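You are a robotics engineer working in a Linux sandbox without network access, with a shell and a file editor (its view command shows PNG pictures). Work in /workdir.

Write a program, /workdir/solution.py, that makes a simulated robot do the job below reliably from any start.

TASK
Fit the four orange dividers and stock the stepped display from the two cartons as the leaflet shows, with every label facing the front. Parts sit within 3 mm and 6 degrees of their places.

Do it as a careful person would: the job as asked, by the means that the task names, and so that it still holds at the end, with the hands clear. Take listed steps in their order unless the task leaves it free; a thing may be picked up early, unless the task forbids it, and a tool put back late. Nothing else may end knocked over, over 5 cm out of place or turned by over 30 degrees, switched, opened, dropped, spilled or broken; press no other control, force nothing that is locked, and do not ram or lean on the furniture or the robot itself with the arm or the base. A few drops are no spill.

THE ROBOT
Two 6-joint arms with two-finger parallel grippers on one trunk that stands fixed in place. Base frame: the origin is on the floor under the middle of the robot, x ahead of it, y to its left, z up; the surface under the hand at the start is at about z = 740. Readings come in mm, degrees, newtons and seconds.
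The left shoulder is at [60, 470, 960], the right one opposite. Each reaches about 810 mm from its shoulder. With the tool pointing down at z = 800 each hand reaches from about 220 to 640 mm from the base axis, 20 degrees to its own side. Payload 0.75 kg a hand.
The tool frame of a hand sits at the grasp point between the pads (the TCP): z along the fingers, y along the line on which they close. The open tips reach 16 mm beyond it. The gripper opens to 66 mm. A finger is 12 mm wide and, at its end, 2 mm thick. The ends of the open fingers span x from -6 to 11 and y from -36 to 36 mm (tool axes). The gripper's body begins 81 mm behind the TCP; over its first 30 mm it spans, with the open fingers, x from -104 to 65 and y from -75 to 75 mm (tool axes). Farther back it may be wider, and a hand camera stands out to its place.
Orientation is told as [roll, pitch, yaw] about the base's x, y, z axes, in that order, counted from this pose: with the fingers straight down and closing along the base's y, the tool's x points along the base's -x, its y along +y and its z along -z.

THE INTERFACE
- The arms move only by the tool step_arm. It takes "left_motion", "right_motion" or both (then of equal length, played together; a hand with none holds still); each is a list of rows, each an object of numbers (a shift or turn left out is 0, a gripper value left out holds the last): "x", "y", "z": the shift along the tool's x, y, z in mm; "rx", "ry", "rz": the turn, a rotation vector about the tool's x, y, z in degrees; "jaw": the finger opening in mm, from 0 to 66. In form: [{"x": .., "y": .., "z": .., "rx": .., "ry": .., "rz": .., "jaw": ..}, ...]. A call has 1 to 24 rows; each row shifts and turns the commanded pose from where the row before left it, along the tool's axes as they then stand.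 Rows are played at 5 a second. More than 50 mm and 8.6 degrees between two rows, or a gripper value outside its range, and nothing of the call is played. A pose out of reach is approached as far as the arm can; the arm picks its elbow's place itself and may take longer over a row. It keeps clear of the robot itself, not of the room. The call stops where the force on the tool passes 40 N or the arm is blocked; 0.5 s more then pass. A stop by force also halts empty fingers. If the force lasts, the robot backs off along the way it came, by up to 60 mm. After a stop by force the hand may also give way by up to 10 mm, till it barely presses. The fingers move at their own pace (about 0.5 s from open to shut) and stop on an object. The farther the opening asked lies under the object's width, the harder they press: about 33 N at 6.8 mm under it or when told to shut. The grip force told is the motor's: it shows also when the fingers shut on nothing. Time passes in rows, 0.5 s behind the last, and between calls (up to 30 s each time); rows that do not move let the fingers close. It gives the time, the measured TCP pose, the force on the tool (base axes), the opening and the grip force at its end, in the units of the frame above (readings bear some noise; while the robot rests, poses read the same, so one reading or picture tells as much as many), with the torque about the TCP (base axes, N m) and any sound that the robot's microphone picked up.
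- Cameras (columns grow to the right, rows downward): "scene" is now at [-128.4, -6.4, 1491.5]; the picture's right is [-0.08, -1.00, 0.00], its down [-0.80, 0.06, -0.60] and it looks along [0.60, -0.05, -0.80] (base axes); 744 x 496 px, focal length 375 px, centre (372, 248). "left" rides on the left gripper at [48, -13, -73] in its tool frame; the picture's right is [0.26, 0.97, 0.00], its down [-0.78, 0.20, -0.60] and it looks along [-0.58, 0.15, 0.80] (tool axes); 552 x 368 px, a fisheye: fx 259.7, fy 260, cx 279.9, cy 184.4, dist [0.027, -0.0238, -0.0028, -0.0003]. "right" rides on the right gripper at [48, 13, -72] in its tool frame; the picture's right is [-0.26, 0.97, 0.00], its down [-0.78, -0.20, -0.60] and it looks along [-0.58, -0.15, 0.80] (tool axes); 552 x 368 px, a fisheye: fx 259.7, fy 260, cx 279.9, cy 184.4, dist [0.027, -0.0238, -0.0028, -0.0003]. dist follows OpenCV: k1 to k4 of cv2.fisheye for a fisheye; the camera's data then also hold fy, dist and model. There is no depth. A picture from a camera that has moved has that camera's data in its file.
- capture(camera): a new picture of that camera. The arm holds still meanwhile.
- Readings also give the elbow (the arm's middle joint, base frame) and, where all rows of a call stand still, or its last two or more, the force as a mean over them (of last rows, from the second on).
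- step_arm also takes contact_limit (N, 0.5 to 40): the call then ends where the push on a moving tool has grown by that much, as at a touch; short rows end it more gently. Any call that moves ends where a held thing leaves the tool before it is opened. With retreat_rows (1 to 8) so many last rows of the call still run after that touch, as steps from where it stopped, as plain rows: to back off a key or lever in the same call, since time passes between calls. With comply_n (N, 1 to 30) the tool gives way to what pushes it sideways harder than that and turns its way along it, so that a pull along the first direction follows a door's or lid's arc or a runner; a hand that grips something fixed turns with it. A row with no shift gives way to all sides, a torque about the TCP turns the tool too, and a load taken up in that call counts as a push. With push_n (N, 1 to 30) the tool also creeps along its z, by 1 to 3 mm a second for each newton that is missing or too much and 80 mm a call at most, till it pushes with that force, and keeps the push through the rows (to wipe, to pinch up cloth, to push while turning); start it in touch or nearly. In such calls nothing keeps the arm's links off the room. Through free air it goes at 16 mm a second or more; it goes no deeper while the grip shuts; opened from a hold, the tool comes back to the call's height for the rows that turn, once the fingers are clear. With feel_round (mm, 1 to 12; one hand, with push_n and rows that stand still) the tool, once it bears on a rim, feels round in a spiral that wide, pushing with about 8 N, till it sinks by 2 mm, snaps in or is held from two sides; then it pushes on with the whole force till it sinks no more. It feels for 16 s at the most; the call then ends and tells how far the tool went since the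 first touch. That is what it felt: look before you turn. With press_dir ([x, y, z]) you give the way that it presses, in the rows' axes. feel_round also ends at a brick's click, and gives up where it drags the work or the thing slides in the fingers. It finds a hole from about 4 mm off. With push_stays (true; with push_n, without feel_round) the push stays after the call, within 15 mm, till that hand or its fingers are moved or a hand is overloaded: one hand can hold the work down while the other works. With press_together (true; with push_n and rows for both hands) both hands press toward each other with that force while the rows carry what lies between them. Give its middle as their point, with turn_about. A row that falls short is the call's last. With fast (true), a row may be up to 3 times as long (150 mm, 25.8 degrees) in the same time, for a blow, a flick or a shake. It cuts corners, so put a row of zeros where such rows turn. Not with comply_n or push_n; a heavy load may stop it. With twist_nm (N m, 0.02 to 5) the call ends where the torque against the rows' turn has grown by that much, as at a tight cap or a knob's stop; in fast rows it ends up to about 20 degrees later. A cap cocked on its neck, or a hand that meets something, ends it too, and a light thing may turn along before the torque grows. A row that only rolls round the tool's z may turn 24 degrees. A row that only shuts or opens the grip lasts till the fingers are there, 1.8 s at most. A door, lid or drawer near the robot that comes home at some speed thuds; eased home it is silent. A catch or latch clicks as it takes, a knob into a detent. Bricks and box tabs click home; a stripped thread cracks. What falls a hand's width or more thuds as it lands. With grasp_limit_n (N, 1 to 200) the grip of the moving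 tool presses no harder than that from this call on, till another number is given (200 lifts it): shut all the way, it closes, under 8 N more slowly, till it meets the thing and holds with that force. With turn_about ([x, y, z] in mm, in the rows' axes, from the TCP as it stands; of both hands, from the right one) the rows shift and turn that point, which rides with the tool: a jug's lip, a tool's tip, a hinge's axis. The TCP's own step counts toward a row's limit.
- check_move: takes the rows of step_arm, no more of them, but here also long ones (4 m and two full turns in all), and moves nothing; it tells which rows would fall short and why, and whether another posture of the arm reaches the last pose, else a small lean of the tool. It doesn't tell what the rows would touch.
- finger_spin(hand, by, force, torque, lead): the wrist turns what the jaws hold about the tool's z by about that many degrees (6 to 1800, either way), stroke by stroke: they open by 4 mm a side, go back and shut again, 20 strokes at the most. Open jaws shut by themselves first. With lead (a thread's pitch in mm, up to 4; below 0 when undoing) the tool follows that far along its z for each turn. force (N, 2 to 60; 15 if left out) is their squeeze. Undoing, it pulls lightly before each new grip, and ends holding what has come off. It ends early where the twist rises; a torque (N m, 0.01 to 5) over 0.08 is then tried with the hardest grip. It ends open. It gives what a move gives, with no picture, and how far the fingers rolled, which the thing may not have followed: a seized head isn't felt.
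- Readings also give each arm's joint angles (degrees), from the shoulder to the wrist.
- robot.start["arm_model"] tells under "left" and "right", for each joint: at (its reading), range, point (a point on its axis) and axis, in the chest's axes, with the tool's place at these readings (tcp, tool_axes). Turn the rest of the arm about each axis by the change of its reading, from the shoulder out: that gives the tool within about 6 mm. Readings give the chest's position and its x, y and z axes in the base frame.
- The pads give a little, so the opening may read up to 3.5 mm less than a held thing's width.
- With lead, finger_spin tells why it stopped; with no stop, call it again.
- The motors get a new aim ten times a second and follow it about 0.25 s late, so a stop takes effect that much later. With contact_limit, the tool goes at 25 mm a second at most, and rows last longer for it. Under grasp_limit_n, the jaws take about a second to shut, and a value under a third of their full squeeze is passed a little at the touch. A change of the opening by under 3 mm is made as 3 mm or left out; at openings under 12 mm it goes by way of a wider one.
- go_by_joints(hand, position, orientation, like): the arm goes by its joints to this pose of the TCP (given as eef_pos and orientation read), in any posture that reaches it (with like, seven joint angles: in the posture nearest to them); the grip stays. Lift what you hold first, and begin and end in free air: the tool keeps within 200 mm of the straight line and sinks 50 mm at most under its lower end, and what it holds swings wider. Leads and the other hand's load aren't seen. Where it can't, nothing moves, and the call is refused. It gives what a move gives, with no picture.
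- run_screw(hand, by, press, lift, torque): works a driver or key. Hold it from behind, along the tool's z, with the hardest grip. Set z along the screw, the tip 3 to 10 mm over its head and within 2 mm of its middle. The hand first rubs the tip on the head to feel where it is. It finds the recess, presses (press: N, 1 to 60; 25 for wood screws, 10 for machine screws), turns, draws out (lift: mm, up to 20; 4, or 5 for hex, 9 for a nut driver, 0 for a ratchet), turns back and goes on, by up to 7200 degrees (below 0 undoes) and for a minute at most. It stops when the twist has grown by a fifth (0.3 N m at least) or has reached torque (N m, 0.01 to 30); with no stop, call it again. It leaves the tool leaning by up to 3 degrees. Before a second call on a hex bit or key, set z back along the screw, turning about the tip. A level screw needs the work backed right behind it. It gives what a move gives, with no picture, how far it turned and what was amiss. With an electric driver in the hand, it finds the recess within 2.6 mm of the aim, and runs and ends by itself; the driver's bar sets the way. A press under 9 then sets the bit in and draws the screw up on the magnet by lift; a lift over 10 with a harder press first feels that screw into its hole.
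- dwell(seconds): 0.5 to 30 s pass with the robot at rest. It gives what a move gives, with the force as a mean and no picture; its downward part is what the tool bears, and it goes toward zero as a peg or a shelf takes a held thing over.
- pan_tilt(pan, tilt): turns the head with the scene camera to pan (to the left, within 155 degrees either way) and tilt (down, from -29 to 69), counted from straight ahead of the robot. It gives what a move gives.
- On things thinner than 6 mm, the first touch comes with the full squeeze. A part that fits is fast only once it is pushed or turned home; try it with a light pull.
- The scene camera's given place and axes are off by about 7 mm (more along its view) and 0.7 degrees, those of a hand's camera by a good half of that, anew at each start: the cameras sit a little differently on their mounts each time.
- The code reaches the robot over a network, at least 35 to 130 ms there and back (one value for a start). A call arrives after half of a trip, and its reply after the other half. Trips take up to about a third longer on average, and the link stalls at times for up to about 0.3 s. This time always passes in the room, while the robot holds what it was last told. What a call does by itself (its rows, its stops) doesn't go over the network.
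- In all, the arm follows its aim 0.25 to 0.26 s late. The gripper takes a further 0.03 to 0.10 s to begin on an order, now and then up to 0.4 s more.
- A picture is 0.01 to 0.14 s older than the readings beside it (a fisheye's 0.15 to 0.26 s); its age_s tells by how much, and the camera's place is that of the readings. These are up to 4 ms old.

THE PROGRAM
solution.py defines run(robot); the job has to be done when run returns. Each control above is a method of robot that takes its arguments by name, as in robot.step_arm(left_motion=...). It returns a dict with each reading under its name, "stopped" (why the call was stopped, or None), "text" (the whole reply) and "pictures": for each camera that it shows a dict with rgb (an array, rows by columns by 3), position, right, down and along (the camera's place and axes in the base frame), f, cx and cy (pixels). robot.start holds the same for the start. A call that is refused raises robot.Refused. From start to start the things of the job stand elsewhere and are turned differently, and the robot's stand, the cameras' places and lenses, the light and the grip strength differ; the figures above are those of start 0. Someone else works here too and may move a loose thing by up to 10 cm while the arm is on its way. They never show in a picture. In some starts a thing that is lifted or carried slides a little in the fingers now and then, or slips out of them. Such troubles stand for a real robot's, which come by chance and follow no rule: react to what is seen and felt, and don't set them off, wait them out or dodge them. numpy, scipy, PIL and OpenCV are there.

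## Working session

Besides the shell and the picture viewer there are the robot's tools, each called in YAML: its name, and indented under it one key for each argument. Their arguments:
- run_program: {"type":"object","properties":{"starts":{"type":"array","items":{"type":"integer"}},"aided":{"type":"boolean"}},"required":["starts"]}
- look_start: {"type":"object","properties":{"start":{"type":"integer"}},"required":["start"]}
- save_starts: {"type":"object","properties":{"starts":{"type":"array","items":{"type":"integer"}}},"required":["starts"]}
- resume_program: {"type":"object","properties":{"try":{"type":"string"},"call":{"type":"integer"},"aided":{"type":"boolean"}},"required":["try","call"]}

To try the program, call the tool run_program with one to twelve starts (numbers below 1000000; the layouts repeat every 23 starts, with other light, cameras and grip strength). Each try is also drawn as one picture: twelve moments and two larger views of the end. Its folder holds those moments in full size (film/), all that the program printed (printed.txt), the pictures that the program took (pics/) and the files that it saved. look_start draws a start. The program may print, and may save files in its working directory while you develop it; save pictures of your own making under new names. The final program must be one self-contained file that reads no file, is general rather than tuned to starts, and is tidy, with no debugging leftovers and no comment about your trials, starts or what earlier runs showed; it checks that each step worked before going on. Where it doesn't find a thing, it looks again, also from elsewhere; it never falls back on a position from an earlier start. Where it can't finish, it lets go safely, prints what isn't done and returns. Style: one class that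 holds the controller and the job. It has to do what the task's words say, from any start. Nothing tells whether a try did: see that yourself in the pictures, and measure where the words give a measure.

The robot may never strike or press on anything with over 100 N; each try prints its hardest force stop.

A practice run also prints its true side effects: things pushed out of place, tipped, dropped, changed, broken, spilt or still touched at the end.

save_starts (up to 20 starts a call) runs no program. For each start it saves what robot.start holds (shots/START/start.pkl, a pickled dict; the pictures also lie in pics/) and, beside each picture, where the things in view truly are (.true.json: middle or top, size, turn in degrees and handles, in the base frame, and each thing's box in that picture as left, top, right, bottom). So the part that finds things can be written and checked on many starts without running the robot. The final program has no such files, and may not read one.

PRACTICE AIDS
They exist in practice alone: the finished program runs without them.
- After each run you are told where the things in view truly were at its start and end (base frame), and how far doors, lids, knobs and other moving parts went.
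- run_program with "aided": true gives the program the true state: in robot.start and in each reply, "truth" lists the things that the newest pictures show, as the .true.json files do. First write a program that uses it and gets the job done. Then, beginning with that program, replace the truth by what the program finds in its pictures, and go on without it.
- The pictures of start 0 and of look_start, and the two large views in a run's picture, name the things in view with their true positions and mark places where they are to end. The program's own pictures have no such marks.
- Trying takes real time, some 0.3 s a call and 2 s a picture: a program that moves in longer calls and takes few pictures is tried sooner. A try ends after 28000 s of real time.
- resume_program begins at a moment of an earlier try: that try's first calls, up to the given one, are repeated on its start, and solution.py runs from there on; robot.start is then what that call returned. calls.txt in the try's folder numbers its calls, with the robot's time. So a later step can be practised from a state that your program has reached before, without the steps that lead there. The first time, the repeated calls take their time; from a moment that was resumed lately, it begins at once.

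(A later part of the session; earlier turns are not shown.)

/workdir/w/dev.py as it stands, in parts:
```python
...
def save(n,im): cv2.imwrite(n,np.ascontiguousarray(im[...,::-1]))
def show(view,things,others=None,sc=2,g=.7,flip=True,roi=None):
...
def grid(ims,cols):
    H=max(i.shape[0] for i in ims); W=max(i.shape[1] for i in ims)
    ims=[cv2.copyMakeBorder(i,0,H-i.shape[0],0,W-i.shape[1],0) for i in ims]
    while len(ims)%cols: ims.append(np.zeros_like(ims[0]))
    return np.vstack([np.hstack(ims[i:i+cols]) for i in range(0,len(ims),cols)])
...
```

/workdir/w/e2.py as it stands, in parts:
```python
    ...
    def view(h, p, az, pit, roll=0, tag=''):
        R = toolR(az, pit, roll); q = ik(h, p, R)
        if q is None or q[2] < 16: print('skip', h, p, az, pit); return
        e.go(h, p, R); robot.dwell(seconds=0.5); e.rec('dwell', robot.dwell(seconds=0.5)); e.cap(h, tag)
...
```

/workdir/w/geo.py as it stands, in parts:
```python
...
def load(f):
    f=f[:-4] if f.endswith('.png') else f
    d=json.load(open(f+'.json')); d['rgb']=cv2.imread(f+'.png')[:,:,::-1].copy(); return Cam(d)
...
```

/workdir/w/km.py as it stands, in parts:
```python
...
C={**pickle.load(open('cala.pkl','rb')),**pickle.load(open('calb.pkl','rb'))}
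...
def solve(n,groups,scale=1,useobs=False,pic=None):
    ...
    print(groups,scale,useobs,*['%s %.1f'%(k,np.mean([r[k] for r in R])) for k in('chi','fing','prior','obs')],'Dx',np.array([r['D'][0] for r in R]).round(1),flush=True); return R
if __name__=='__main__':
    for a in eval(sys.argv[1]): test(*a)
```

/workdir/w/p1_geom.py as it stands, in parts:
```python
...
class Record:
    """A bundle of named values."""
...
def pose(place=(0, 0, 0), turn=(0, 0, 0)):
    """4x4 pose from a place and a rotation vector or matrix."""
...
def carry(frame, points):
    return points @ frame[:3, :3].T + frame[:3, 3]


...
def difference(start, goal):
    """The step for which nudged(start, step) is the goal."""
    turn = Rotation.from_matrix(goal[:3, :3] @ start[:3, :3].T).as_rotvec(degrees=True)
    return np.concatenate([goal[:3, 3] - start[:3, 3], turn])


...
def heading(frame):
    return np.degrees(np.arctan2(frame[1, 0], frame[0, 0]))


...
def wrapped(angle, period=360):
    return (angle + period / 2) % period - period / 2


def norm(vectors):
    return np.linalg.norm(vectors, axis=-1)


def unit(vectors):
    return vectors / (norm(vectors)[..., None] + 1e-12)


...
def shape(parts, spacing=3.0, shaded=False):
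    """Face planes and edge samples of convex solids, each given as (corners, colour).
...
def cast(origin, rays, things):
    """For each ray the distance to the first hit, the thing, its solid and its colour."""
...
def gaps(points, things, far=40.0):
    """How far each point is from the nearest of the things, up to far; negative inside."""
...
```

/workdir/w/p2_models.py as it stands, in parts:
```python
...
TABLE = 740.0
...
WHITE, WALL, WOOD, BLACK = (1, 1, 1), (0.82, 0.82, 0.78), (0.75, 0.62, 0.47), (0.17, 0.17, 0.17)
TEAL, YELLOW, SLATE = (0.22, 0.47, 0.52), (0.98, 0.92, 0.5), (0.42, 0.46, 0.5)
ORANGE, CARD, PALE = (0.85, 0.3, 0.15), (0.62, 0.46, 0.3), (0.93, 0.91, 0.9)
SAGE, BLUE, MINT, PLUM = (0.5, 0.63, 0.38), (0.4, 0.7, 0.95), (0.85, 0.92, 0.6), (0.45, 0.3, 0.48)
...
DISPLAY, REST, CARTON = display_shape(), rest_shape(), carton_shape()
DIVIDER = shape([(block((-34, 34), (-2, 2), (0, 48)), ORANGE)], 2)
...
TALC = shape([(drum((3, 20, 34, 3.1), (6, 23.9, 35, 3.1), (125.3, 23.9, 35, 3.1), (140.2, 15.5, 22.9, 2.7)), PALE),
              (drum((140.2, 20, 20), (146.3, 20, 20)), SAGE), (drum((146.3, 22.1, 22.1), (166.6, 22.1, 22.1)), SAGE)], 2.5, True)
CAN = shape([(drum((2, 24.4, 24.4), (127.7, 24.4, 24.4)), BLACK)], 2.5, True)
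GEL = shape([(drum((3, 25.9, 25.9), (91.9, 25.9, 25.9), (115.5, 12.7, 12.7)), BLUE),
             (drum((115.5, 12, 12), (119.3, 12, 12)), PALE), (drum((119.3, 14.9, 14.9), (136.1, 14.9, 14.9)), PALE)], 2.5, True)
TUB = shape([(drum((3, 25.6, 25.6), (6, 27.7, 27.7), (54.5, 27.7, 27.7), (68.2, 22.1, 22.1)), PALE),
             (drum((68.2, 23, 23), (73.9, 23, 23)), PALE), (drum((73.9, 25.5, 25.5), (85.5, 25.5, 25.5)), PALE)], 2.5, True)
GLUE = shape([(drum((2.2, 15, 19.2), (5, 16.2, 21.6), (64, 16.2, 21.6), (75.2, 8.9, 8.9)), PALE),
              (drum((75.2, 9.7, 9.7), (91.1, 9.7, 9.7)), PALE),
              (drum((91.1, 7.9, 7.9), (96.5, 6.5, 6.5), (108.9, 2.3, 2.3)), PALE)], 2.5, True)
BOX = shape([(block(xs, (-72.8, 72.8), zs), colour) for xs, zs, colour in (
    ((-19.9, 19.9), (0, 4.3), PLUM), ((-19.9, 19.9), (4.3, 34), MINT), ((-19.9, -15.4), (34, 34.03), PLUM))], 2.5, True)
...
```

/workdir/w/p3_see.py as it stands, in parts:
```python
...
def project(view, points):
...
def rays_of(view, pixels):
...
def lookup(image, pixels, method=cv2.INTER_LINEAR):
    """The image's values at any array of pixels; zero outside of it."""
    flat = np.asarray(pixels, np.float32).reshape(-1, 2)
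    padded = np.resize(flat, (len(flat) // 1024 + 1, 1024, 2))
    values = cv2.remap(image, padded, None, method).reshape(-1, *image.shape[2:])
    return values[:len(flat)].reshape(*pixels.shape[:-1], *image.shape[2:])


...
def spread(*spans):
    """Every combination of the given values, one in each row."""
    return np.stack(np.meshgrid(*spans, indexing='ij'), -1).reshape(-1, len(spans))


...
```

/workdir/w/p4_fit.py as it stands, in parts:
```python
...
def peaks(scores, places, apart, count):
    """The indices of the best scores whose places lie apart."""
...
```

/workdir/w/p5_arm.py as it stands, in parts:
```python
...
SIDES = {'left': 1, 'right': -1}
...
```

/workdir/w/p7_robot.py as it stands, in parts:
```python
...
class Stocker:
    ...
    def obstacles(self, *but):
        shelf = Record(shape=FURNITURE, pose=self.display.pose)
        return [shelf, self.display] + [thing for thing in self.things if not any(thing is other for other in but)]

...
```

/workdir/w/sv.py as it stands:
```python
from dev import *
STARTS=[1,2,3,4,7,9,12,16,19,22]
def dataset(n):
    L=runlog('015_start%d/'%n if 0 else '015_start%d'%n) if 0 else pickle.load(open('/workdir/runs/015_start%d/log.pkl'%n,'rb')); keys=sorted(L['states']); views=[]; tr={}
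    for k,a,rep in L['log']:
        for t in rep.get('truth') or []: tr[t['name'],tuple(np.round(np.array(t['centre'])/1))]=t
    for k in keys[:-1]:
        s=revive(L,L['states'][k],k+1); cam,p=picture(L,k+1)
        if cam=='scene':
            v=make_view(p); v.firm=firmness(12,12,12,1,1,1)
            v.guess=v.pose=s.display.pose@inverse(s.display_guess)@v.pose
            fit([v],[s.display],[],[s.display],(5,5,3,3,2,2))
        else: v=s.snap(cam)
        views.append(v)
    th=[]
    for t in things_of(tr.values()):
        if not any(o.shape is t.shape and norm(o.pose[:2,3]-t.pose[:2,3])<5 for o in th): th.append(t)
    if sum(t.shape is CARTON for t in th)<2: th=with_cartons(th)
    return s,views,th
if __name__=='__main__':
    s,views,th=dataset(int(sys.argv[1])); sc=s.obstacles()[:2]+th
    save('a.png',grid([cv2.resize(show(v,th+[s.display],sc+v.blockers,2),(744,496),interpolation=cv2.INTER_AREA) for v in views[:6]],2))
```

View /workdir/w/a.png

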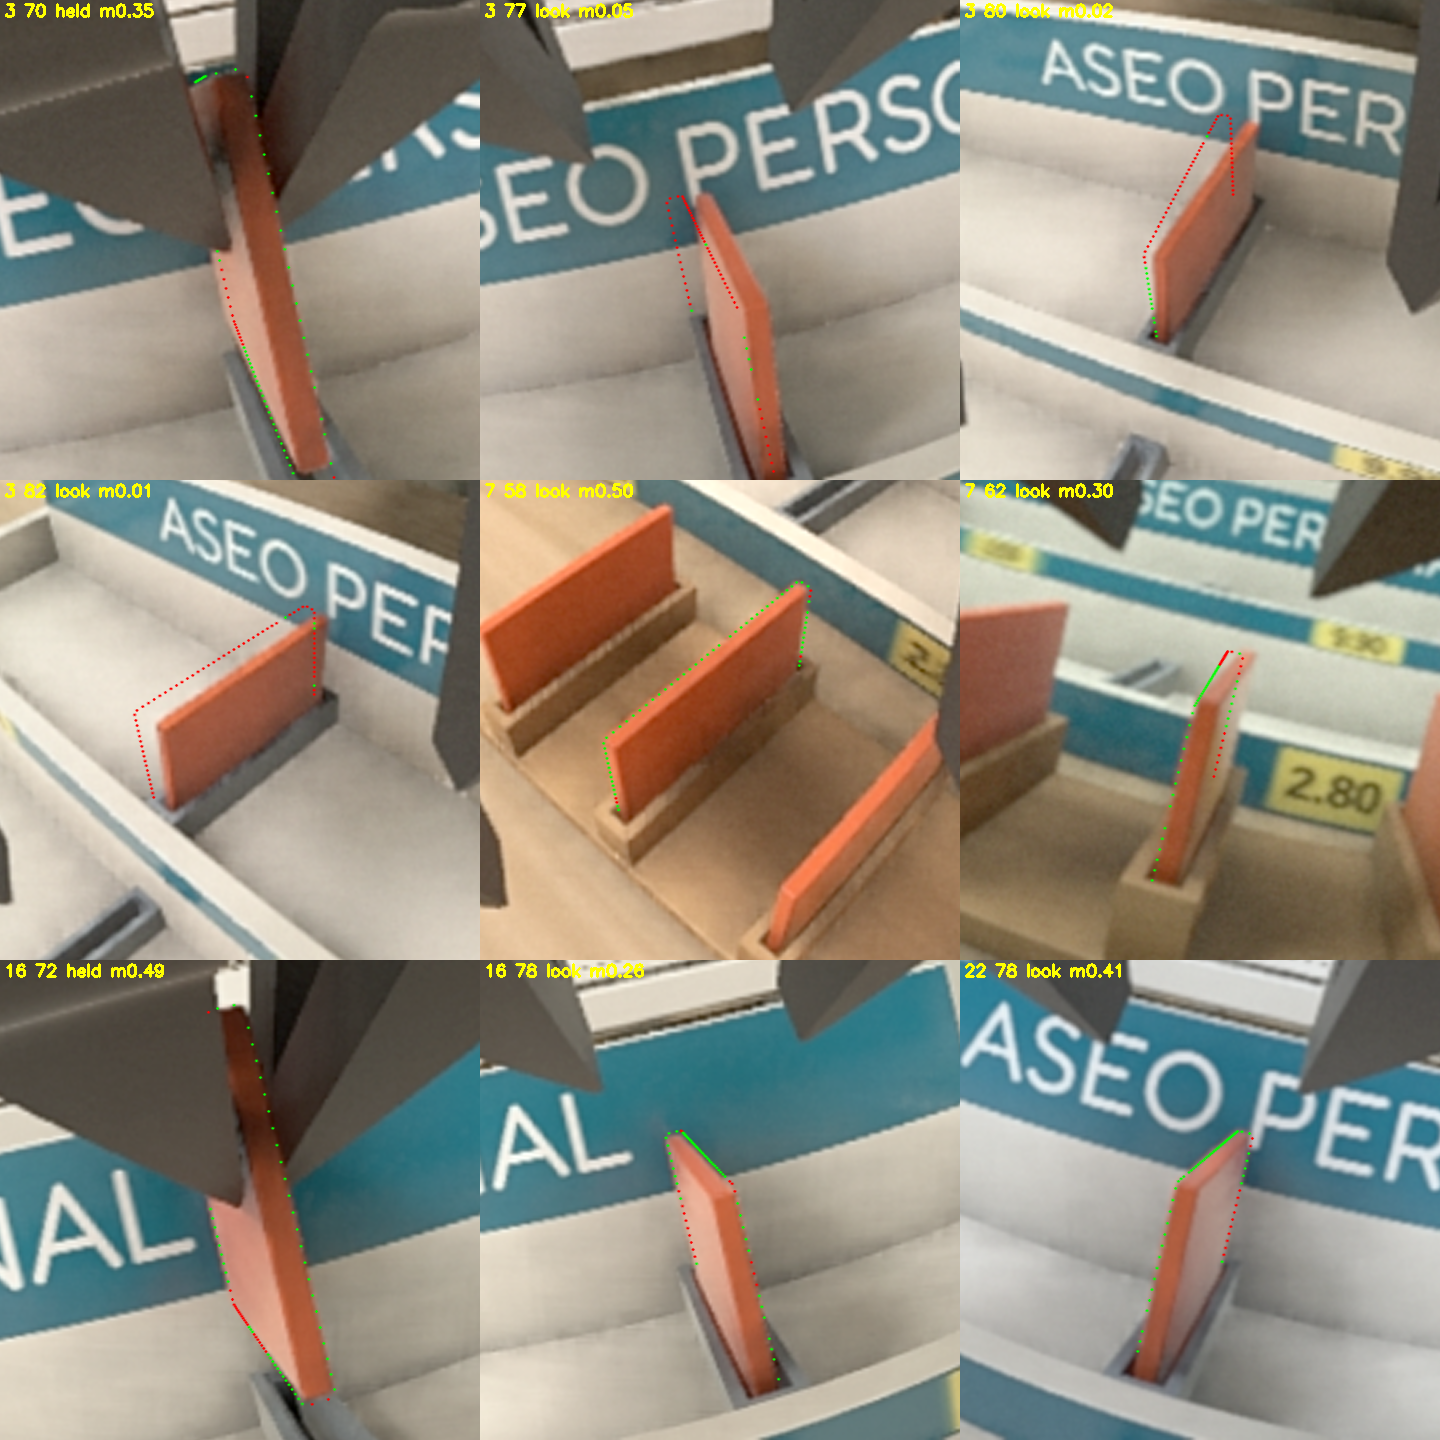

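```bash
cd /workdir/w; export OMP_NUM_THREADS=1 OPENBLAS_NUM_THREADS=1; cat > t.py <<'E'
from km import *
def rigid(n,r):
    c=C[n]; P=np.array([x['true'] for x in c['obs']]); o=r['o']
    # remove common shift, tilt and yaw
    A=np.concatenate([np.tile(np.eye(3),(len(P),1,1)),np.stack([np.cross(a,P-[600,0,780]) for a in np.eye(3)],-1)],-1)[...,[0,1,2,5]].reshape(-1,4)
    x=np.linalg.lstsq(A,o.ravel(),rcond=None)[0]; res=(o.ravel()-A@x).reshape(-1,3); return np.sqrt((res**2).sum(1).mean()),norm(res).max()
if sys.argv[1]=='a':
  for n in C:
    r=solve(n,['off','flex','cam','base','btilt'],.993,True)
    print(n,'chi %.0f'%r['chi'],*['%s base %s tilt %s q1 %.1f'%(h[0],r['e'][r['sl'][h,'base']].round(1),r['e'][r['sl'][h,'btilt']].round(2),r['e'][r['sl'][h,'off']][0]) for h in SIDES],flush=True)
else:
  for g in ([],['btilt'],['base','btilt'],['lat'],['base','btilt','lat']):
    R=[(n,solve(n,['off','flex','cam']+g,.993)) for n in C]; print(g,'chi %.0f'%np.mean([r['chi'] for n,r in R]),np.array([rigid(n,r) for n,r in R]).T.round(1),flush=True)
E
python3 t.py a > o.txt & python3 t.py b; wait; cat o.txt
```

```text
[] chi 87 [[2.9 3.  2.8 1.2 1.6 2.7 3.6 1.5 2.9 1.5]
 [4.5 4.8 5.4 2.6 3.5 4.4 5.8 4.1 5.4 3.5]]
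['btilt'] chi 57 [[2.8 2.2 2.1 1.3 1.5 2.3 3.5 1.4 2.7 1.4]
 [4.4 3.6 4.1 2.8 3.5 3.7 5.6 3.8 5.2 3.1]]
['base', 'btilt'] chi 48 [[2.8 1.8 1.9 1.3 1.4 2.4 3.4 1.5 2.7 1.4]
 [4.3 3.7 4.  2.9 3.5 3.9 5.3 4.  4.8 3.1]]
['lat'] chi 53 [[2.4 1.9 2.1 1.1 1.4 2.4 3.  1.3 2.5 1.4]
 [3.9 3.7 4.  1.8 2.5 4.2 4.9 3.4 4.5 2.7]]
['base', 'btilt', 'lat'] chi 40 [[2.5 1.3 1.6 1.2 1.3 2.3 2.9 1.2 2.1 1.3]
 [3.8 2.9 3.3 2.1 2.7 3.7 4.6 3.4 3.8 2.7]]
1 chi 48 l base [ 0.7 -2.6  1.4] tilt [ 0.01 -0.28] q1 -0.7 r base [-5.2 -1.7  1.8] tilt [ 0.08 -0.24] q1 -0.8
2 chi 45 l base [-0.5 -3.3  1.5] tilt [ 0.16 -0.4 ] q1 -1.5 r base [-0.4  2.9  2.7] tilt [-0.19 -0.55] q1 1.2
3 chi 46 l base [-3.4 -2.9 -0.5] tilt [ 0.18 -0.68] q1 -1.3 r base [-3.1  0.7  0.7] tilt [ 0.   -0.32] q1 0.4
4 chi 46 l base [-2.3  0.2  0.1] tilt [0.14 0.  ] q1 0.2 r base [0.2 1.1 0.8] tilt [ 0.11 -0.08] q1 0.4
7 chi 46 l base [1.4 0.9 2.5] tilt [-0.04 -0.4 ] q1 0.4 r base [ 0.7 -1.9  1. ] tilt [ 0.18 -0.26] q1 -1.0
9 chi 59 l base [0.8 0.6 0.4] tilt [ 0.29 -0.31] q1 0.6 r base [-6.9 -1.2  0.2] tilt [-0.07 -0.62] q1 -1.3
12 chi 56 l base [-4.5 -0.3  0.2] tilt [ 0.05 -0.1 ] q1 0.3 r base [-11.4   3.1  -0.8] tilt [-0.2  -0.11] q1 0.5
16 chi 55 l base [-0.9  1.6  1.5] tilt [0.   0.12] q1 0.4 r base [1.3 0.3 1.4] tilt [ 0.09 -0.36] q1 -0.1
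19 chi 55 l base [-5.7  2.6  0.2] tilt [-0.01 -0.45] q1 0.1 r base [ 0.2 -1.8  1.1] tilt [ 0.01 -0.37] q1 -1.7
22 chi 41 l base [1.1 1.8 1.9] tilt [-0.02  0.28] q1 0.6 r base [1.3 1.  1.2] tilt [ 0.11 -0.47] q1 0.3
```

```bash
cd /workdir/w; export OMP_NUM_THREADS=1 OPENBLAS_NUM_THREADS=1; cat > t.py <<'E'
from sv import *
s,views,th=dataset(12); ims=[]
for v in views:
    im=v.image.astype(np.uint8); ims.append(cv2.resize(im,(552,368),interpolation=cv2.INTER_AREA) if v.dist is None else im[::-1,::-1].copy())
save('a.png',grid(ims,3))
E
python3 t.py
```

```text
(no output)
```

View /workdir/w/a.png

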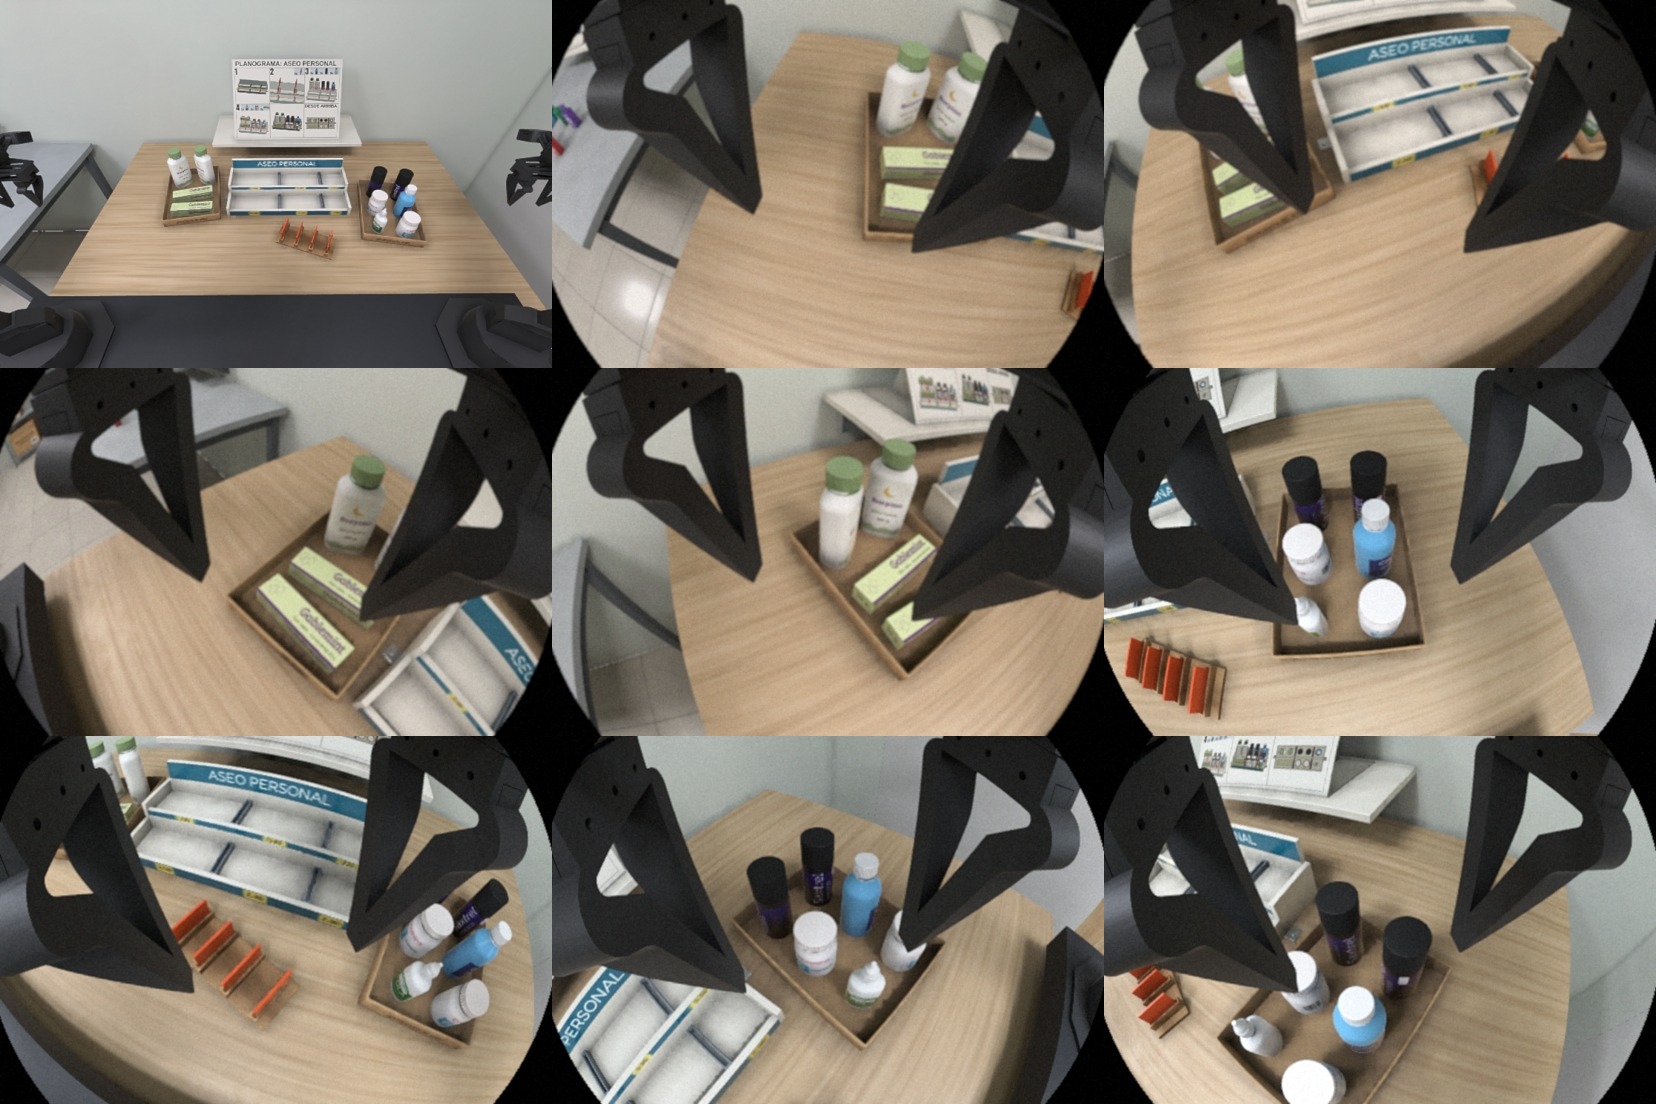

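```bash
cd /workdir/w; export OMP_NUM_THREADS=1 OPENBLAS_NUM_THREADS=1; python3 - <<'E'
import pickle
T={**pickle.load(open('svtruea.pkl','rb')),**pickle.load(open('svtrueb.pkl','rb'))}
print(T.keys()); print(type(T[1]),len(T[1]),str(T[1])[:600])
E
cat > t.py <<'E'
from sv import *
T={**pickle.load(open('svtruea.pkl','rb')),**pickle.load(open('svtrueb.pkl','rb'))}
s,views,th=dataset(12); print([t.name for t in th])
E
python3 t.py
```

```text
dict_keys([1, 2, 3, 4, 7, 9, 12, 16, 19, 22])
<class 'list'> 17 [array([[ 9.90268069e-01, -1.39173101e-01,  0.00000000e+00,
         4.24716897e+02],
       [ 1.39173101e-01,  9.90268069e-01,  0.00000000e+00,
         1.33181272e+02],
       [ 0.00000000e+00,  0.00000000e+00,  1.00000000e+00,
         7.46638882e+02],
       [ 0.00000000e+00,  0.00000000e+00,  0.00000000e+00,
         1.00000000e+00]]), array([[ 9.90268069e-01, -1.39173101e-01,  0.00000000e+00,
         4.31716897e+02],
       [ 1.39173101e-01,  9.90268069e-01,  0.00000000e+00,
         8.31812716e+01],
       [ 0.00000000e+00,  0.00000000e+00,  1.00000000e+00,
         7.46638882e+02],
  
['shelf divider', 'shelf divider', 'shelf divider', 'shelf divider', 'baby talc bottle', 'baby talc bottle', 'body spray can', 'body spray can', 'blue gel bottle', 'mint toothpaste box', 'mint toothpaste box', 'cotton swab tub', 'cotton swab tub', 'school glue bottle', 'divider rest', 'shallow carton', 'shallow carton']
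```

```bash
cd /workdir/w; export OMP_NUM_THREADS=1 OPENBLAS_NUM_THREADS=1; cat > svd.py <<'E'
from sv import *
T={**pickle.load(open('svtruea.pkl','rb')),**pickle.load(open('svtrueb.pkl','rb'))}
def data(n):
    s,views,th=dataset(n)
    for t,p in zip(th,T[n]): t.pose=p
    return s,views,th
E
cat > t.py <<'E'
from svd import *
names=dict(WHITE=WHITE,WOOD=WOOD,BLACK=BLACK,TEAL=TEAL,YELLOW=YELLOW,SLATE=SLATE,ORANGE=ORANGE,CARD=CARD,PALE=PALE,SAGE=SAGE,BLUE=BLUE,MINT=MINT,PLUM=PLUM)
F={}; ims=[]
for n in STARTS:
    s,views,th=data(n); sc=s.obstacles()[:2]+th
    for vi in (0,1,5,7):
        v=views[vi]; H,W=v.free.shape; px=spread(np.arange(H),np.arange(W))[:,::-1]
        d,wh,so,col=cast(v.pose[:3,3],rays_of(v,px),sc+v.blockers); col=col.reshape(H,W,3); wh=wh.reshape(H,W)
        L=np.log(cv2.GaussianBlur(v.image,(0,0),.6)+10); f=np.dstack([L[...,0]-L[...,1],L[...,2]-L[...,1],L[...,1]])
        f-=np.median(f[(col==WOOD).all(2)&(v.free>0)],0)
        for k,c in names.items():
            m=cv2.erode(((col==c).all(2)&(v.free>0)&(wh<len(sc))).astype(np.uint8),np.ones((2,2) if vi==0 else (5,5)))>0
            x=f[m]; F.setdefault((vi==0,k),[]).append(x[::len(x)//500+1])
        if vi==0: ims.append(show(v,th+[s.display],sc,2,roi=(150,170,630,370)))
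for k in sorted(F):
    x=np.vstack(F[k]); 
    if len(x): q=np.percentile(x,[16,50,84],axis=0); print(k,len(x),q[1],(q[2]-q[0])/2,'between',np.std([np.median(y,0) for y in F[k] if len(y)>5],0))
pickle.dump(F,open('cls.pkl','wb')); save('a.png',grid(ims[::2]+ims[-1:],2))
E
python3 t.py
```

```text
(False, 'BLACK') 9277 [-0.09  0.19 -1.39] [0.09 0.13 0.17] between [0.01 0.01 0.06]
(False, 'BLUE') 8308 [-0.53  0.4  -0.08] [0.1  0.03 0.33] between [0.02 0.02 0.1 ]
(False, 'CARD') 14457 [ 0.05 -0.06 -0.54] [0.02 0.04 0.33] between [0.01 0.02 0.07]
(False, 'MINT') 4612 [-0.16 -0.02  0.19] [0.04 0.06 0.33] between [0.02 0.03 0.11]
(False, 'ORANGE') 5896 [ 0.75 -0.39 -0.98] [0.06 0.07 0.2 ] between [0.02 0.03 0.08]
(False, 'PALE') 14234 [-0.12  0.19  0.23] [0.02 0.03 0.2 ] between [0.01 0.02 0.11]
(False, 'SAGE') 4139 [-0.25 -0.09 -0.05] [0.01 0.03 0.11] between [0.01 0.01 0.06]
(False, 'SLATE') 274 [-0.18  0.21 -0.64] [0.02 0.02 0.08] between [0.01 0.01 0.11]
(False, 'TEAL') 5763 [-0.58  0.32 -0.32] [0.22 0.07 0.25] between [0.19 0.07 0.17]
(False, 'WHITE') 13938 [-0.12  0.16  0.2 ] [0.01 0.02 0.14] between [0.01 0.01 0.05]
(False, 'WOOD') 14956 [ 0.   -0.    0.01] [0.01 0.03 0.13] between [0.   0.   0.01]
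(False, 'YELLOW') 34 [-0.02 -0.3  -0.23] [0.01 0.05 0.09] between [0. 0. 0.]
(True, 'BLACK') 4224 [-0.09  0.2  -1.3 ] [0.08 0.17 0.5 ] between [0.03 0.01 0.05]
(True, 'BLUE') 3459 [-0.51  0.4  -0.04] [0.16 0.05 0.32] between [0.02 0.01 0.02]
(True, 'CARD') 4767 [ 0.07 -0.07 -0.42] [0.04 0.05 0.19] between [0.01 0.01 0.03]
(True, 'MINT') 3902 [-0.15 -0.01  0.11] [0.03 0.06 0.37] between [0.01 0.01 0.07]
(True, 'ORANGE') 1589 [ 0.47 -0.18 -0.56] [0.11 0.09 0.21] between [0.07 0.05 0.08]
(True, 'PALE') 4566 [-0.12  0.19  0.24] [0.02 0.04 0.22] between [0.   0.01 0.04]
(True, 'PLUM') 33 [-0.11  0.08 -0.18] [0.04 0.06 0.09] between [0.03 0.04 0.08]
(True, 'SAGE') 3162 [-0.25 -0.07  0.07] [0.02 0.03 0.14] between [0.   0.   0.02]
(True, 'SLATE') 134 [-0.15  0.21 -0.2 ] [0.01 0.01 0.09] between [0.01 0.01 0.02]
(True, 'TEAL') 4434 [-0.44  0.29 -0.38] [0.19 0.06 0.29] between [0.03 0.01 0.03]
(True, 'WHITE') 4973 [-0.12  0.17  0.23] [0.02 0.02 0.14] between [0.   0.01 0.03]
(True, 'WOOD') 4989 [ 0. -0.  0.] [0.06 0.08 0.27] between [0.   0.   0.01]
(True, 'YELLOW') 1507 [-0.05 -0.19 -0.1 ] [0.04 0.18 0.2 ] between [0.01 0.02 0.05]
```

View /workdir/w/a.png

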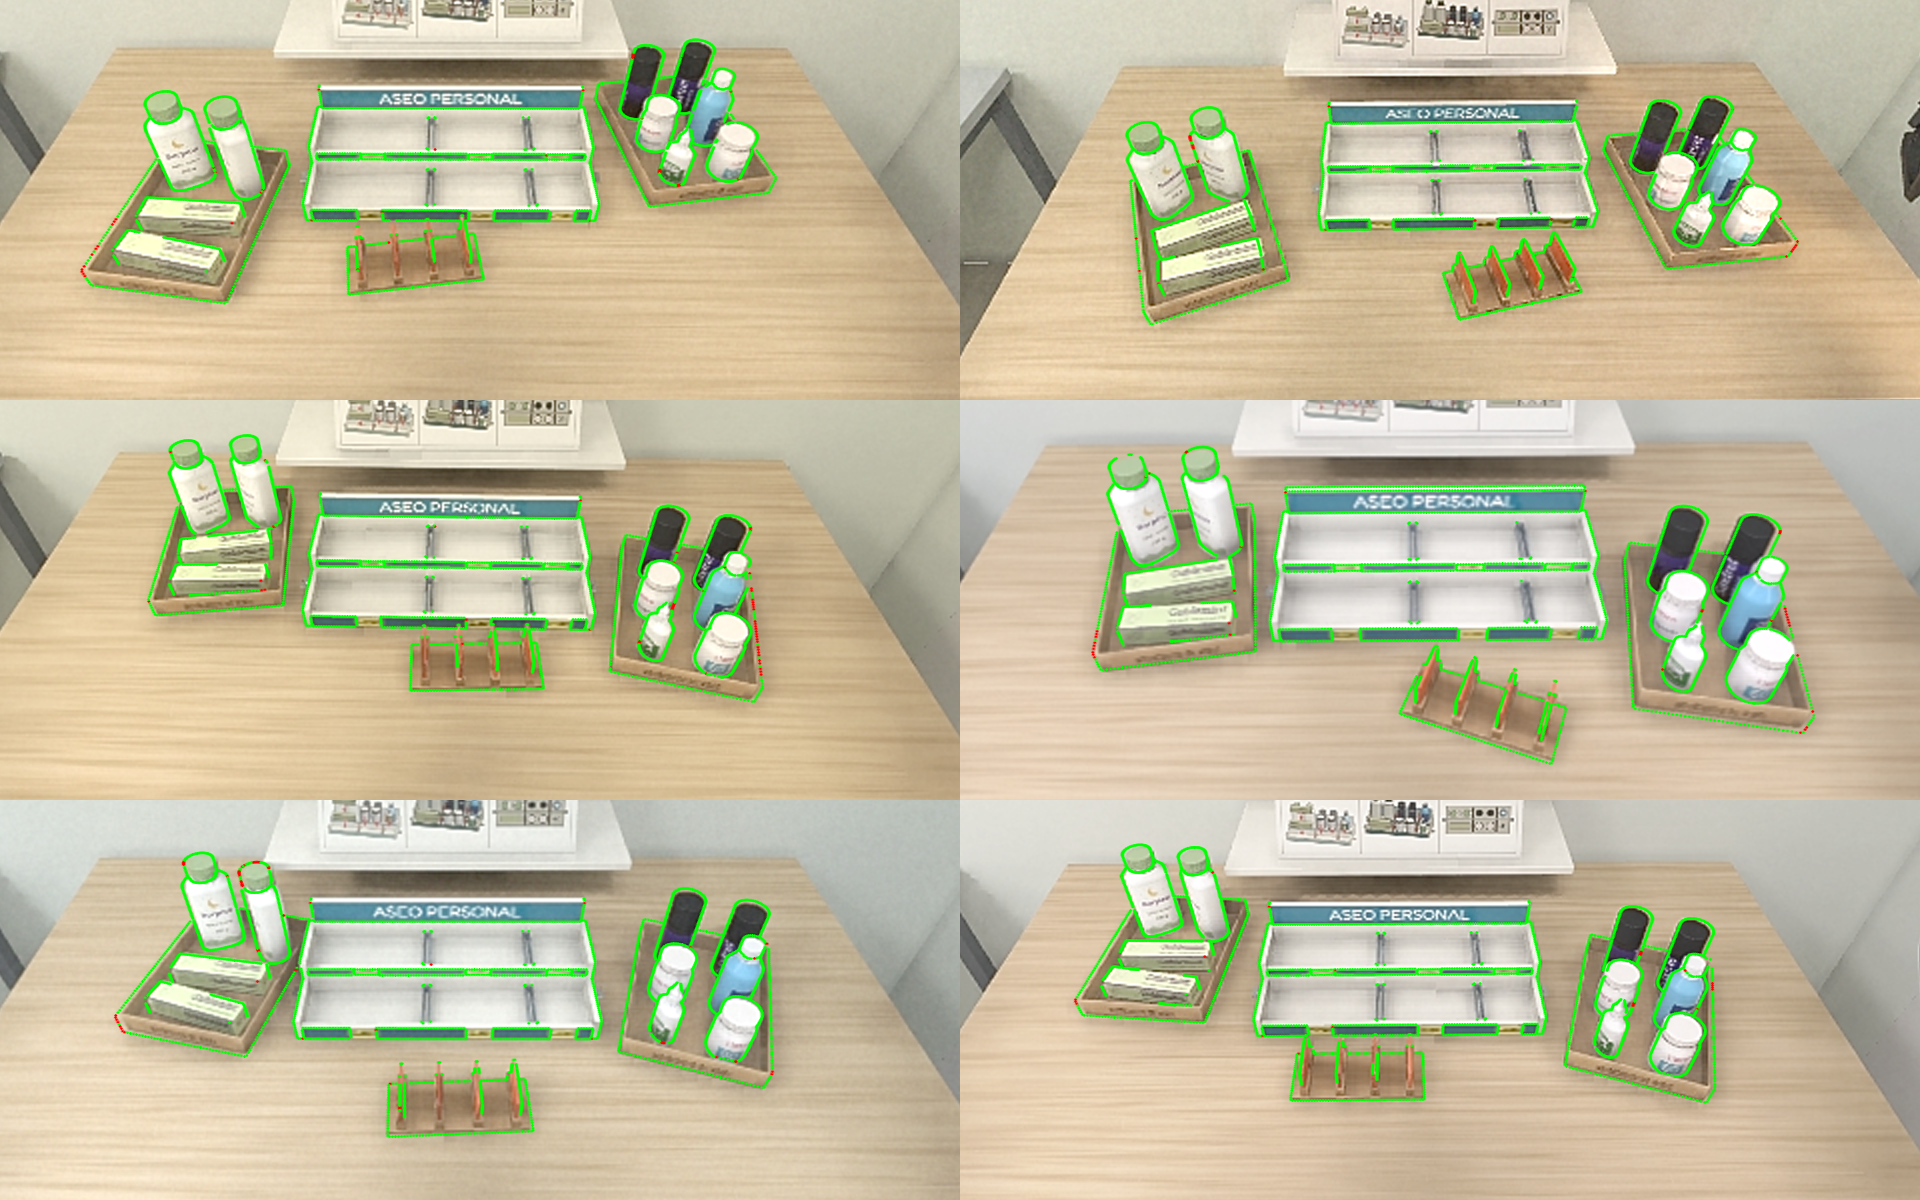

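```bash
cd /workdir/w; export OMP_NUM_THREADS=1 OPENBLAS_NUM_THREADS=1; cat > p4_survey.py <<'E'


# ------------------------------------------------------------------ finding things by their colours

# For each colour the logs of red over green, blue over green and green, less the table's; then their spreads.
TINTS = {WOOD: (0, 0, 0, 0.03, 0.04, 0.16), CARD: (0.07, -0.07, -0.45, 0.04, 0.05, 0.2),
         PALE: (-0.12, 0.18, 0.2, 0.04, 0.05, 0.22), WHITE: (-0.12, 0.18, 0.15, 0.04, 0.05, 0.3),
         BLACK: (-0.09, 0.2, -1.35, 0.1, 0.16, 0.3), SAGE: (-0.25, -0.08, 0, 0.04, 0.05, 0.2),
         BLUE: (-0.52, 0.4, -0.05, 0.15, 0.07, 0.3), MINT: (-0.15, -0.02, 0.1, 0.04, 0.06, 0.3),
         ORANGE: (0.55, -0.25, -0.7, 0.16, 0.14, 0.3), PLUM: (-0.05, 0.15, -0.5, 0.1, 0.15, 0.4)}


def patches(form, count=1500):
    """Points spread evenly over a shape's surface, each with its normal (as long as its area) and its tint."""
    hulls = [ConvexHull(corners) for corners, _ in form.parts]
    triangles = np.vstack([hull.points[hull.simplices] for hull in hulls])
    normals = np.vstack([hull.equations[:, :3] for hull in hulls])
    tints = np.repeat([list(TINTS).index(colour) for _, colour in form.parts], [hull.nsimplex for hull in hulls])
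    sides = triangles[:, 1:] - triangles[:, :1]
    areas = np.cumsum(norm(np.cross(sides[:, 0], sides[:, 1])) / 2)
    draws = np.arange(count)[:, None] * [0.8191725, 0.6710436, 0.5497005] % 1
    face = np.searchsorted(areas, draws[:, 0] * areas[-1])
    shares = np.where(draws[:, 1:].sum(1, keepdims=True) > 1, 1 - draws[:, 1:], draws[:, 1:])
    points = triangles[face, 0] + np.einsum('ns,nsk->nk', shares, sides[face])
    bare = gaps(points + normals[face] / 2, [Record(shape=form, pose=pose())]) > 0
    return Record(points=points[bare], normals=normals[face[bare]] * areas[-1] / count, tints=tints[face[bare]])


class Canvas:
    """A view, and how well the things put into it so far explain each of its pixels."""

    def __init__(self, view, scenery):
        self.view, self.eye = view, view.pose[:3, 3]
        self.rays = rays_of(view, spread(*map(np.arange, view.free.shape))[:, ::-1])
        depth, _, _, colour = cast(self.eye, self.rays, scenery + view.blockers)
        red, green, blue = np.log(cv2.GaussianBlur(view.image, (0, 0), 0.6) + 10).reshape(-1, 3).T
        looks, on_table = np.c_[red - green, blue - green, green], (colour == WOOD).all(1)
        looks -= np.median(looks[on_table & (view.free.ravel() > 0)], 0)
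        self.agreement = np.array([1 / (1 + (norm((looks - tint[:3]) / tint[3:]) ** 2 / 6) ** 2) for tint in TINTS.values()])
        self.ground = np.where(view.free.ravel(), depth, 0), self.explained(colour, np.arange(len(depth)))
        self.layers = {}
        self.paint()

    def explained(self, colours, pixels):
        out = np.full(len(pixels), 0.8)
        for colour, agreement in zip(TINTS, self.agreement):
            alike = (colours == colour).all(1)
            out[alike] = agreement[pixels[alike]]
        return out

    def paint(self):
        self.depth, self.current = (layer.copy() for layer in self.ground)
        for pixels, depth, explained in self.layers.values():
            front = depth < self.depth[pixels]
            self.depth[pixels[front]], self.current[pixels[front]] = depth[front], explained[front]

    def add(self, thing):
        middle = carry(thing.pose, thing.shape.middle) - self.eye
        pixels = np.flatnonzero(self.rays @ middle > np.sqrt(max(middle @ middle - thing.shape.radius ** 2, 0)))
        depth, _, _, colour = cast(self.eye, self.rays[pixels], [thing])
        self.layers[thing] = pixels, depth, self.explained(colour, pixels)
        self.paint()

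    def remove(self, thing):
        del self.layers[thing]
        self.paint()

    def gains(self, surface, options, count):
        """By how many square millimetres a thing at each of the poses would explain the picture better."""
        points, normals, tints = surface.points[:count], surface.normals[:count], surface.tints[:count]
        eyes = np.einsum('mi,mij->mj', self.eye - options[:, :3, 3], options[:, :3, :3])
        distance = norm(eyes[:, None] - points)
        areas = np.maximum(eyes @ normals.T - (points * normals).sum(1), 0) / distance
        pixels = project(self.view, points @ options[:, :3, :3].transpose(0, 2, 1) + options[:, None, :3, 3])
        height, width = self.view.free.shape
        index = np.clip(pixels.round().astype(int), 0, (width - 1, height - 1)) @ (1, width)
        gain = (self.agreement[tints, index] - self.current[index]) * (distance < self.depth[index] + 3)
        return (gain * areas).sum(1) * len(surface.points) / len(points)


def stood(form, places, floors):
    """Poses of a thing that stands at each x, y and heading on what is there; a divider stands in its rest."""
    sky = np.array([500, 0, 1e5])
    rays = unit(np.c_[places[:, :2], np.full(len(places), TABLE)] - sky)
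    depth = cast(sky, rays, [] if form in (CARTON, REST, DIVIDER) else floors)[0]
    out = np.tile(np.eye(4), (len(places), 1, 1))
    out[:, :3, :3] = Rotation.from_rotvec(places[:, 2:] * Z, degrees=True).as_matrix()
    out[:, :3, 3] = np.c_[places[:, :2], np.maximum(sky[2] + depth * rays[:, 2], TABLE + 8 * (form is DIVIDER))]
    return out


def best_stand(canvases, form, floors, near=None):
    """The pose at which a thing explains the pictures best, anywhere on the table or near a pose, and its gain."""
    surface, round_one = patches(form), form in (CAN, GEL, TUB)

    def gains(places, count):
        return sum(canvas.gains(surface, stood(form, places, floors), count) for canvas in canvases)

    if near is None:
        places = spread(range(230, 860, 6), range(-690, 691, 6), [0])
        places = places[np.argsort(-gains(places, 30))[:300]]
        places = (places[:, None] + spread([0], [0], [0] if round_one else range(-90, 90, 15))).reshape(-1, 3)
        starts = places[peaks(gains(places, 200), places * [1, 1, 0.4], 15, 4)]
    else:
        starts = [(*near[:2, 3], heading(near))]
    outcomes = []
    for place in starts:
        for step in (6, 6, 3, 3, 1.5):
            places = place + step * spread((0, -1, 1), (0, -1, 1), [0] if round_one else (0, -1, 1))
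            scores = gains(places, None)
            place = places[scores.argmax()]
        outcomes.append((stood(form, place[None], floors)[0], scores.max()))
    return max(outcomes, key=lambda outcome: outcome[1])


def find_things(views, forms, scenery):
    """One thing for each of the forms, put where it explains the views best, with its .gain."""
    canvases, found = [Canvas(view, scenery) for view in views], []

    def enter(thing, near):
        floors = scenery + [other for other in found if other.shape is CARTON]
        thing.pose, thing.gain = best_stand(canvases, thing.shape, floors, near)
        for canvas in canvases:
            canvas.add(thing)

    for form in forms:
        found.append(Record(shape=form, known=False))
        enter(found[-1], None)
    for anywhere in (True, False):
        for thing in found:
            for canvas in canvases:
                canvas.remove(thing)
            enter(thing, None if anywhere else thing.pose)
    return found
E
cat > svt.py <<'E'
from svd import *
FORMS=[TALC]*2+[GEL]+[CAN]*2+[BOX]*2+[TUB]*2+[GLUE]+[DIVIDER]*4+[CARTON]*2+[REST]
NM={id(v):k for k,v in names().items()}
def report(found,th):
    out=[]
    for f in found:
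        t=min([t for t in th if t.shape is f.shape],key=lambda t:norm(t.pose[:2,3]-f.pose[:2,3])); d=difference(t.pose,f.pose)
        out.append('%s %.0f%s/%d'%(NM[id(f.shape)].split()[-2][:4],norm(d[:2]),'' if f.shape in(CAN,GEL,TUB) else ',%d°'%wrapped(d[5],180),f.gain))
    return ' '.join(out)
if __name__=='__main__':
  ims=[]
  for n in eval(sys.argv[1]):
    s,views,th=data(n); t0=time.time(); vs=[views[k] for k in eval(sys.argv[2])]
    found=find_things(vs,FORMS,s.obstacles()[:2]); print(n,'%.0fs'%(time.time()-t0),report(found,th),flush=True)
    ims.append(show(views[0],found,s.obstacles()[:2]+found,2,roi=(150,170,630,370)))
  save(sys.argv[3],grid(ims,2))
E
python3 svt.py "STARTS[:5]" "[0]" a.png > o.txt 2>&1 & python3 svt.py "STARTS[5:]" "[0]" b.png; wait; cat o.txt
```

```text
9 9s talc 3,-22°/5935 talc 2,-39°/4523 gel 5/3790 spra 9/2962 spra 9/2907 toot 3,1°/5864 toot 6,2°/5397 swab 5/3929 swab 6/3389 glue 545,39°/1876 shel 9,6°/272 shel 13,-1°/417 shel 3,-6°/307 shel 4,3°/188 shal 5,1°/15347 shal 12,0°/14142 divi 2,0°/6625
12 8s talc 3,2°/8075 talc 2,-70°/6783 gel 3/3998 spra 9/3351 spra 8/3137 toot 3,-1°/6487 toot 2,3°/6259 swab 3/4034 swab 0/3709 glue 1083,-71°/2046 shel 2,-3°/500 shel 1,-4°/406 shel 7,1°/310 shel 4,0°/339 shal 9,2°/14518 shal 8,3°/13578 divi 3,1°/6422
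16 9s talc 4,0°/6873 talc 3,-39°/5098 gel 5/3796 spra 8/2883 spra 3/2807 toot 2,1°/5800 toot 6,1°/4657 swab 3/4075 swab 5/3429 glue 519,41°/1946 shel 23,58°/1168 shel 38,89°/992 shel 24,65°/1294 shel 25,89°/1136 shal 4,0°/16553 shal 5,5°/11826 divi 509,-50°/4183
19 9s talc 4,6°/7467 talc 6,-19°/6057 gel 5/3702 spra 8/2862 spra 7/2693 toot 4,1°/6426 toot 6,1°/5900 swab 5/4150 swab 5/3501 glue 1070,-62°/2058 shel 2,5°/592 shel 2,-5°/368 shel 3,4°/433 shel 458,88°/263 shal 8,1°/16131 shal 9,0°/13191 divi 7,-2°/7184
22 9s talc 5,18°/6434 talc 3,-27°/4846 gel 5/3625 spra 10/2873 spra 8/2695 toot 2,0°/5677 toot 3,2°/5402 swab 6/4128 swab 5/3461 glue 1072,-64°/2034 shel 25,-84°/1055 shel 11,-75°/796 shel 39,-66°/848 shel 38,-81°/766 shal 10,-2°/15553 shal 14,-4°/14299 divi 519,19°/4287
1 8s talc 1,39°/7676 talc 7,2°/5878 gel 4/4329 spra 13/3094 spra 22/2716 toot 2,2°/6119 toot 4,1°/5417 swab 6/3825 swab 6/3797 glue 426,13°/1884 shel 30,59°/764 shel 24,88°/934 shel 25,65°/1099 shel 46,86°/686 shal 8,1°/16546 shal 11,-1°/14473 divi 519,11°/3872
2 8s talc 7,10°/7667 talc 7,1°/6933 gel 6/3240 spra 15/2836 spra 7/2117 toot 5,1°/6281 toot 4,-2°/5548 swab 9/4068 swab 8/3257 glue 1068,-52°/2036 shel 6,4°/1003 shel 2,7°/1000 shel 28,86°/307 shel 1,6°/426 shal 10,-2°/15781 shal 6,0°/11889 divi 7,1°/4831
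3 8s talc 3,5°/7493 talc 5,3°/7112 gel 4/4025 spra 11/3557 spra 11/3182 toot 3,0°/6037 toot 4,0°/5482 swab 6/3533 swab 6/3396 glue 1125,-87°/2050 shel 18,47°/1398 shel 24,71°/1322 shel 26,57°/1342 shel 34,-89°/1053 shal 16,1°/16964 shal 381,-51°/11102 divi 496,-46°/4696
4 8s talc 3,9°/6759 talc 4,-71°/5270 gel 6/4112 spra 6/3729 spra 11/3488 toot 2,4°/5647 toot 6,4°/5308 swab 3/3744 swab 4/3656 glue 1137,-86°/1868 shel 29,64°/774 shel 23,80°/1090 shel 25,-86°/1116 shel 45,-89°/659 shal 7,0°/16028 shal 7,2°/14169 divi 466,26°/3391
7 8s talc 3,15°/6964 talc 1,-56°/5398 gel 4/3810 spra 9/2839 spra 10/2872 toot 34,35°/3890 toot 35,-34°/3041 swab 4/3960 swab 4/3453 glue 543,40°/1946 shel 2,8°/561 shel 5,5°/334 shel 5,-18°/361 shel 1,5°/673 shal 10,2°/14813 shal 8,0°/13081 divi 11,-2°/6518
```

```bash
cd /workdir/w; export OMP_NUM_THREADS=1 OPENBLAS_NUM_THREADS=1; cat > t.py <<'E'
from svd import *
for n in STARTS:
    s,views,th=data(n); v=views[0]; c=Canvas(v,s.obstacles()[:2]); wood=c.agreement[0].reshape(v.free.shape)
    xs=np.arange(100,1100,4); ys=np.arange(-1000,1000,4); P=spread(xs,ys,[740]).reshape(len(xs),len(ys),3); w=lookup(wood.astype(np.float32),project(v,P))>.15
    a=xs[w[:,np.abs(ys)<650].mean(1)>.15]; b=ys[w[(xs>400)&(xs<800)].mean(0)>.3]; print(n,a[0],a[-1],b[0],b[-1],s.display.pose[:2,3].round())
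E
python3 t.py
```

```text
1 224 968 -692 700 [516.   5.]
2 216 1024 -744 644 [563. -50.]
3 224 980 -792 596 [517. -98.]
4 224 976 -740 648 [515. -52.]
7 220 976 -692 700 [513.   1.]
9 220 988 -688 704 [518.   4.]
12 228 984 -740 648 [523. -47.]
16 224 972 -600 800 [514.  98.]
19 220 980 -700 692 [517.  -3.]
22 220 972 -696 692 [512.  -2.]
```

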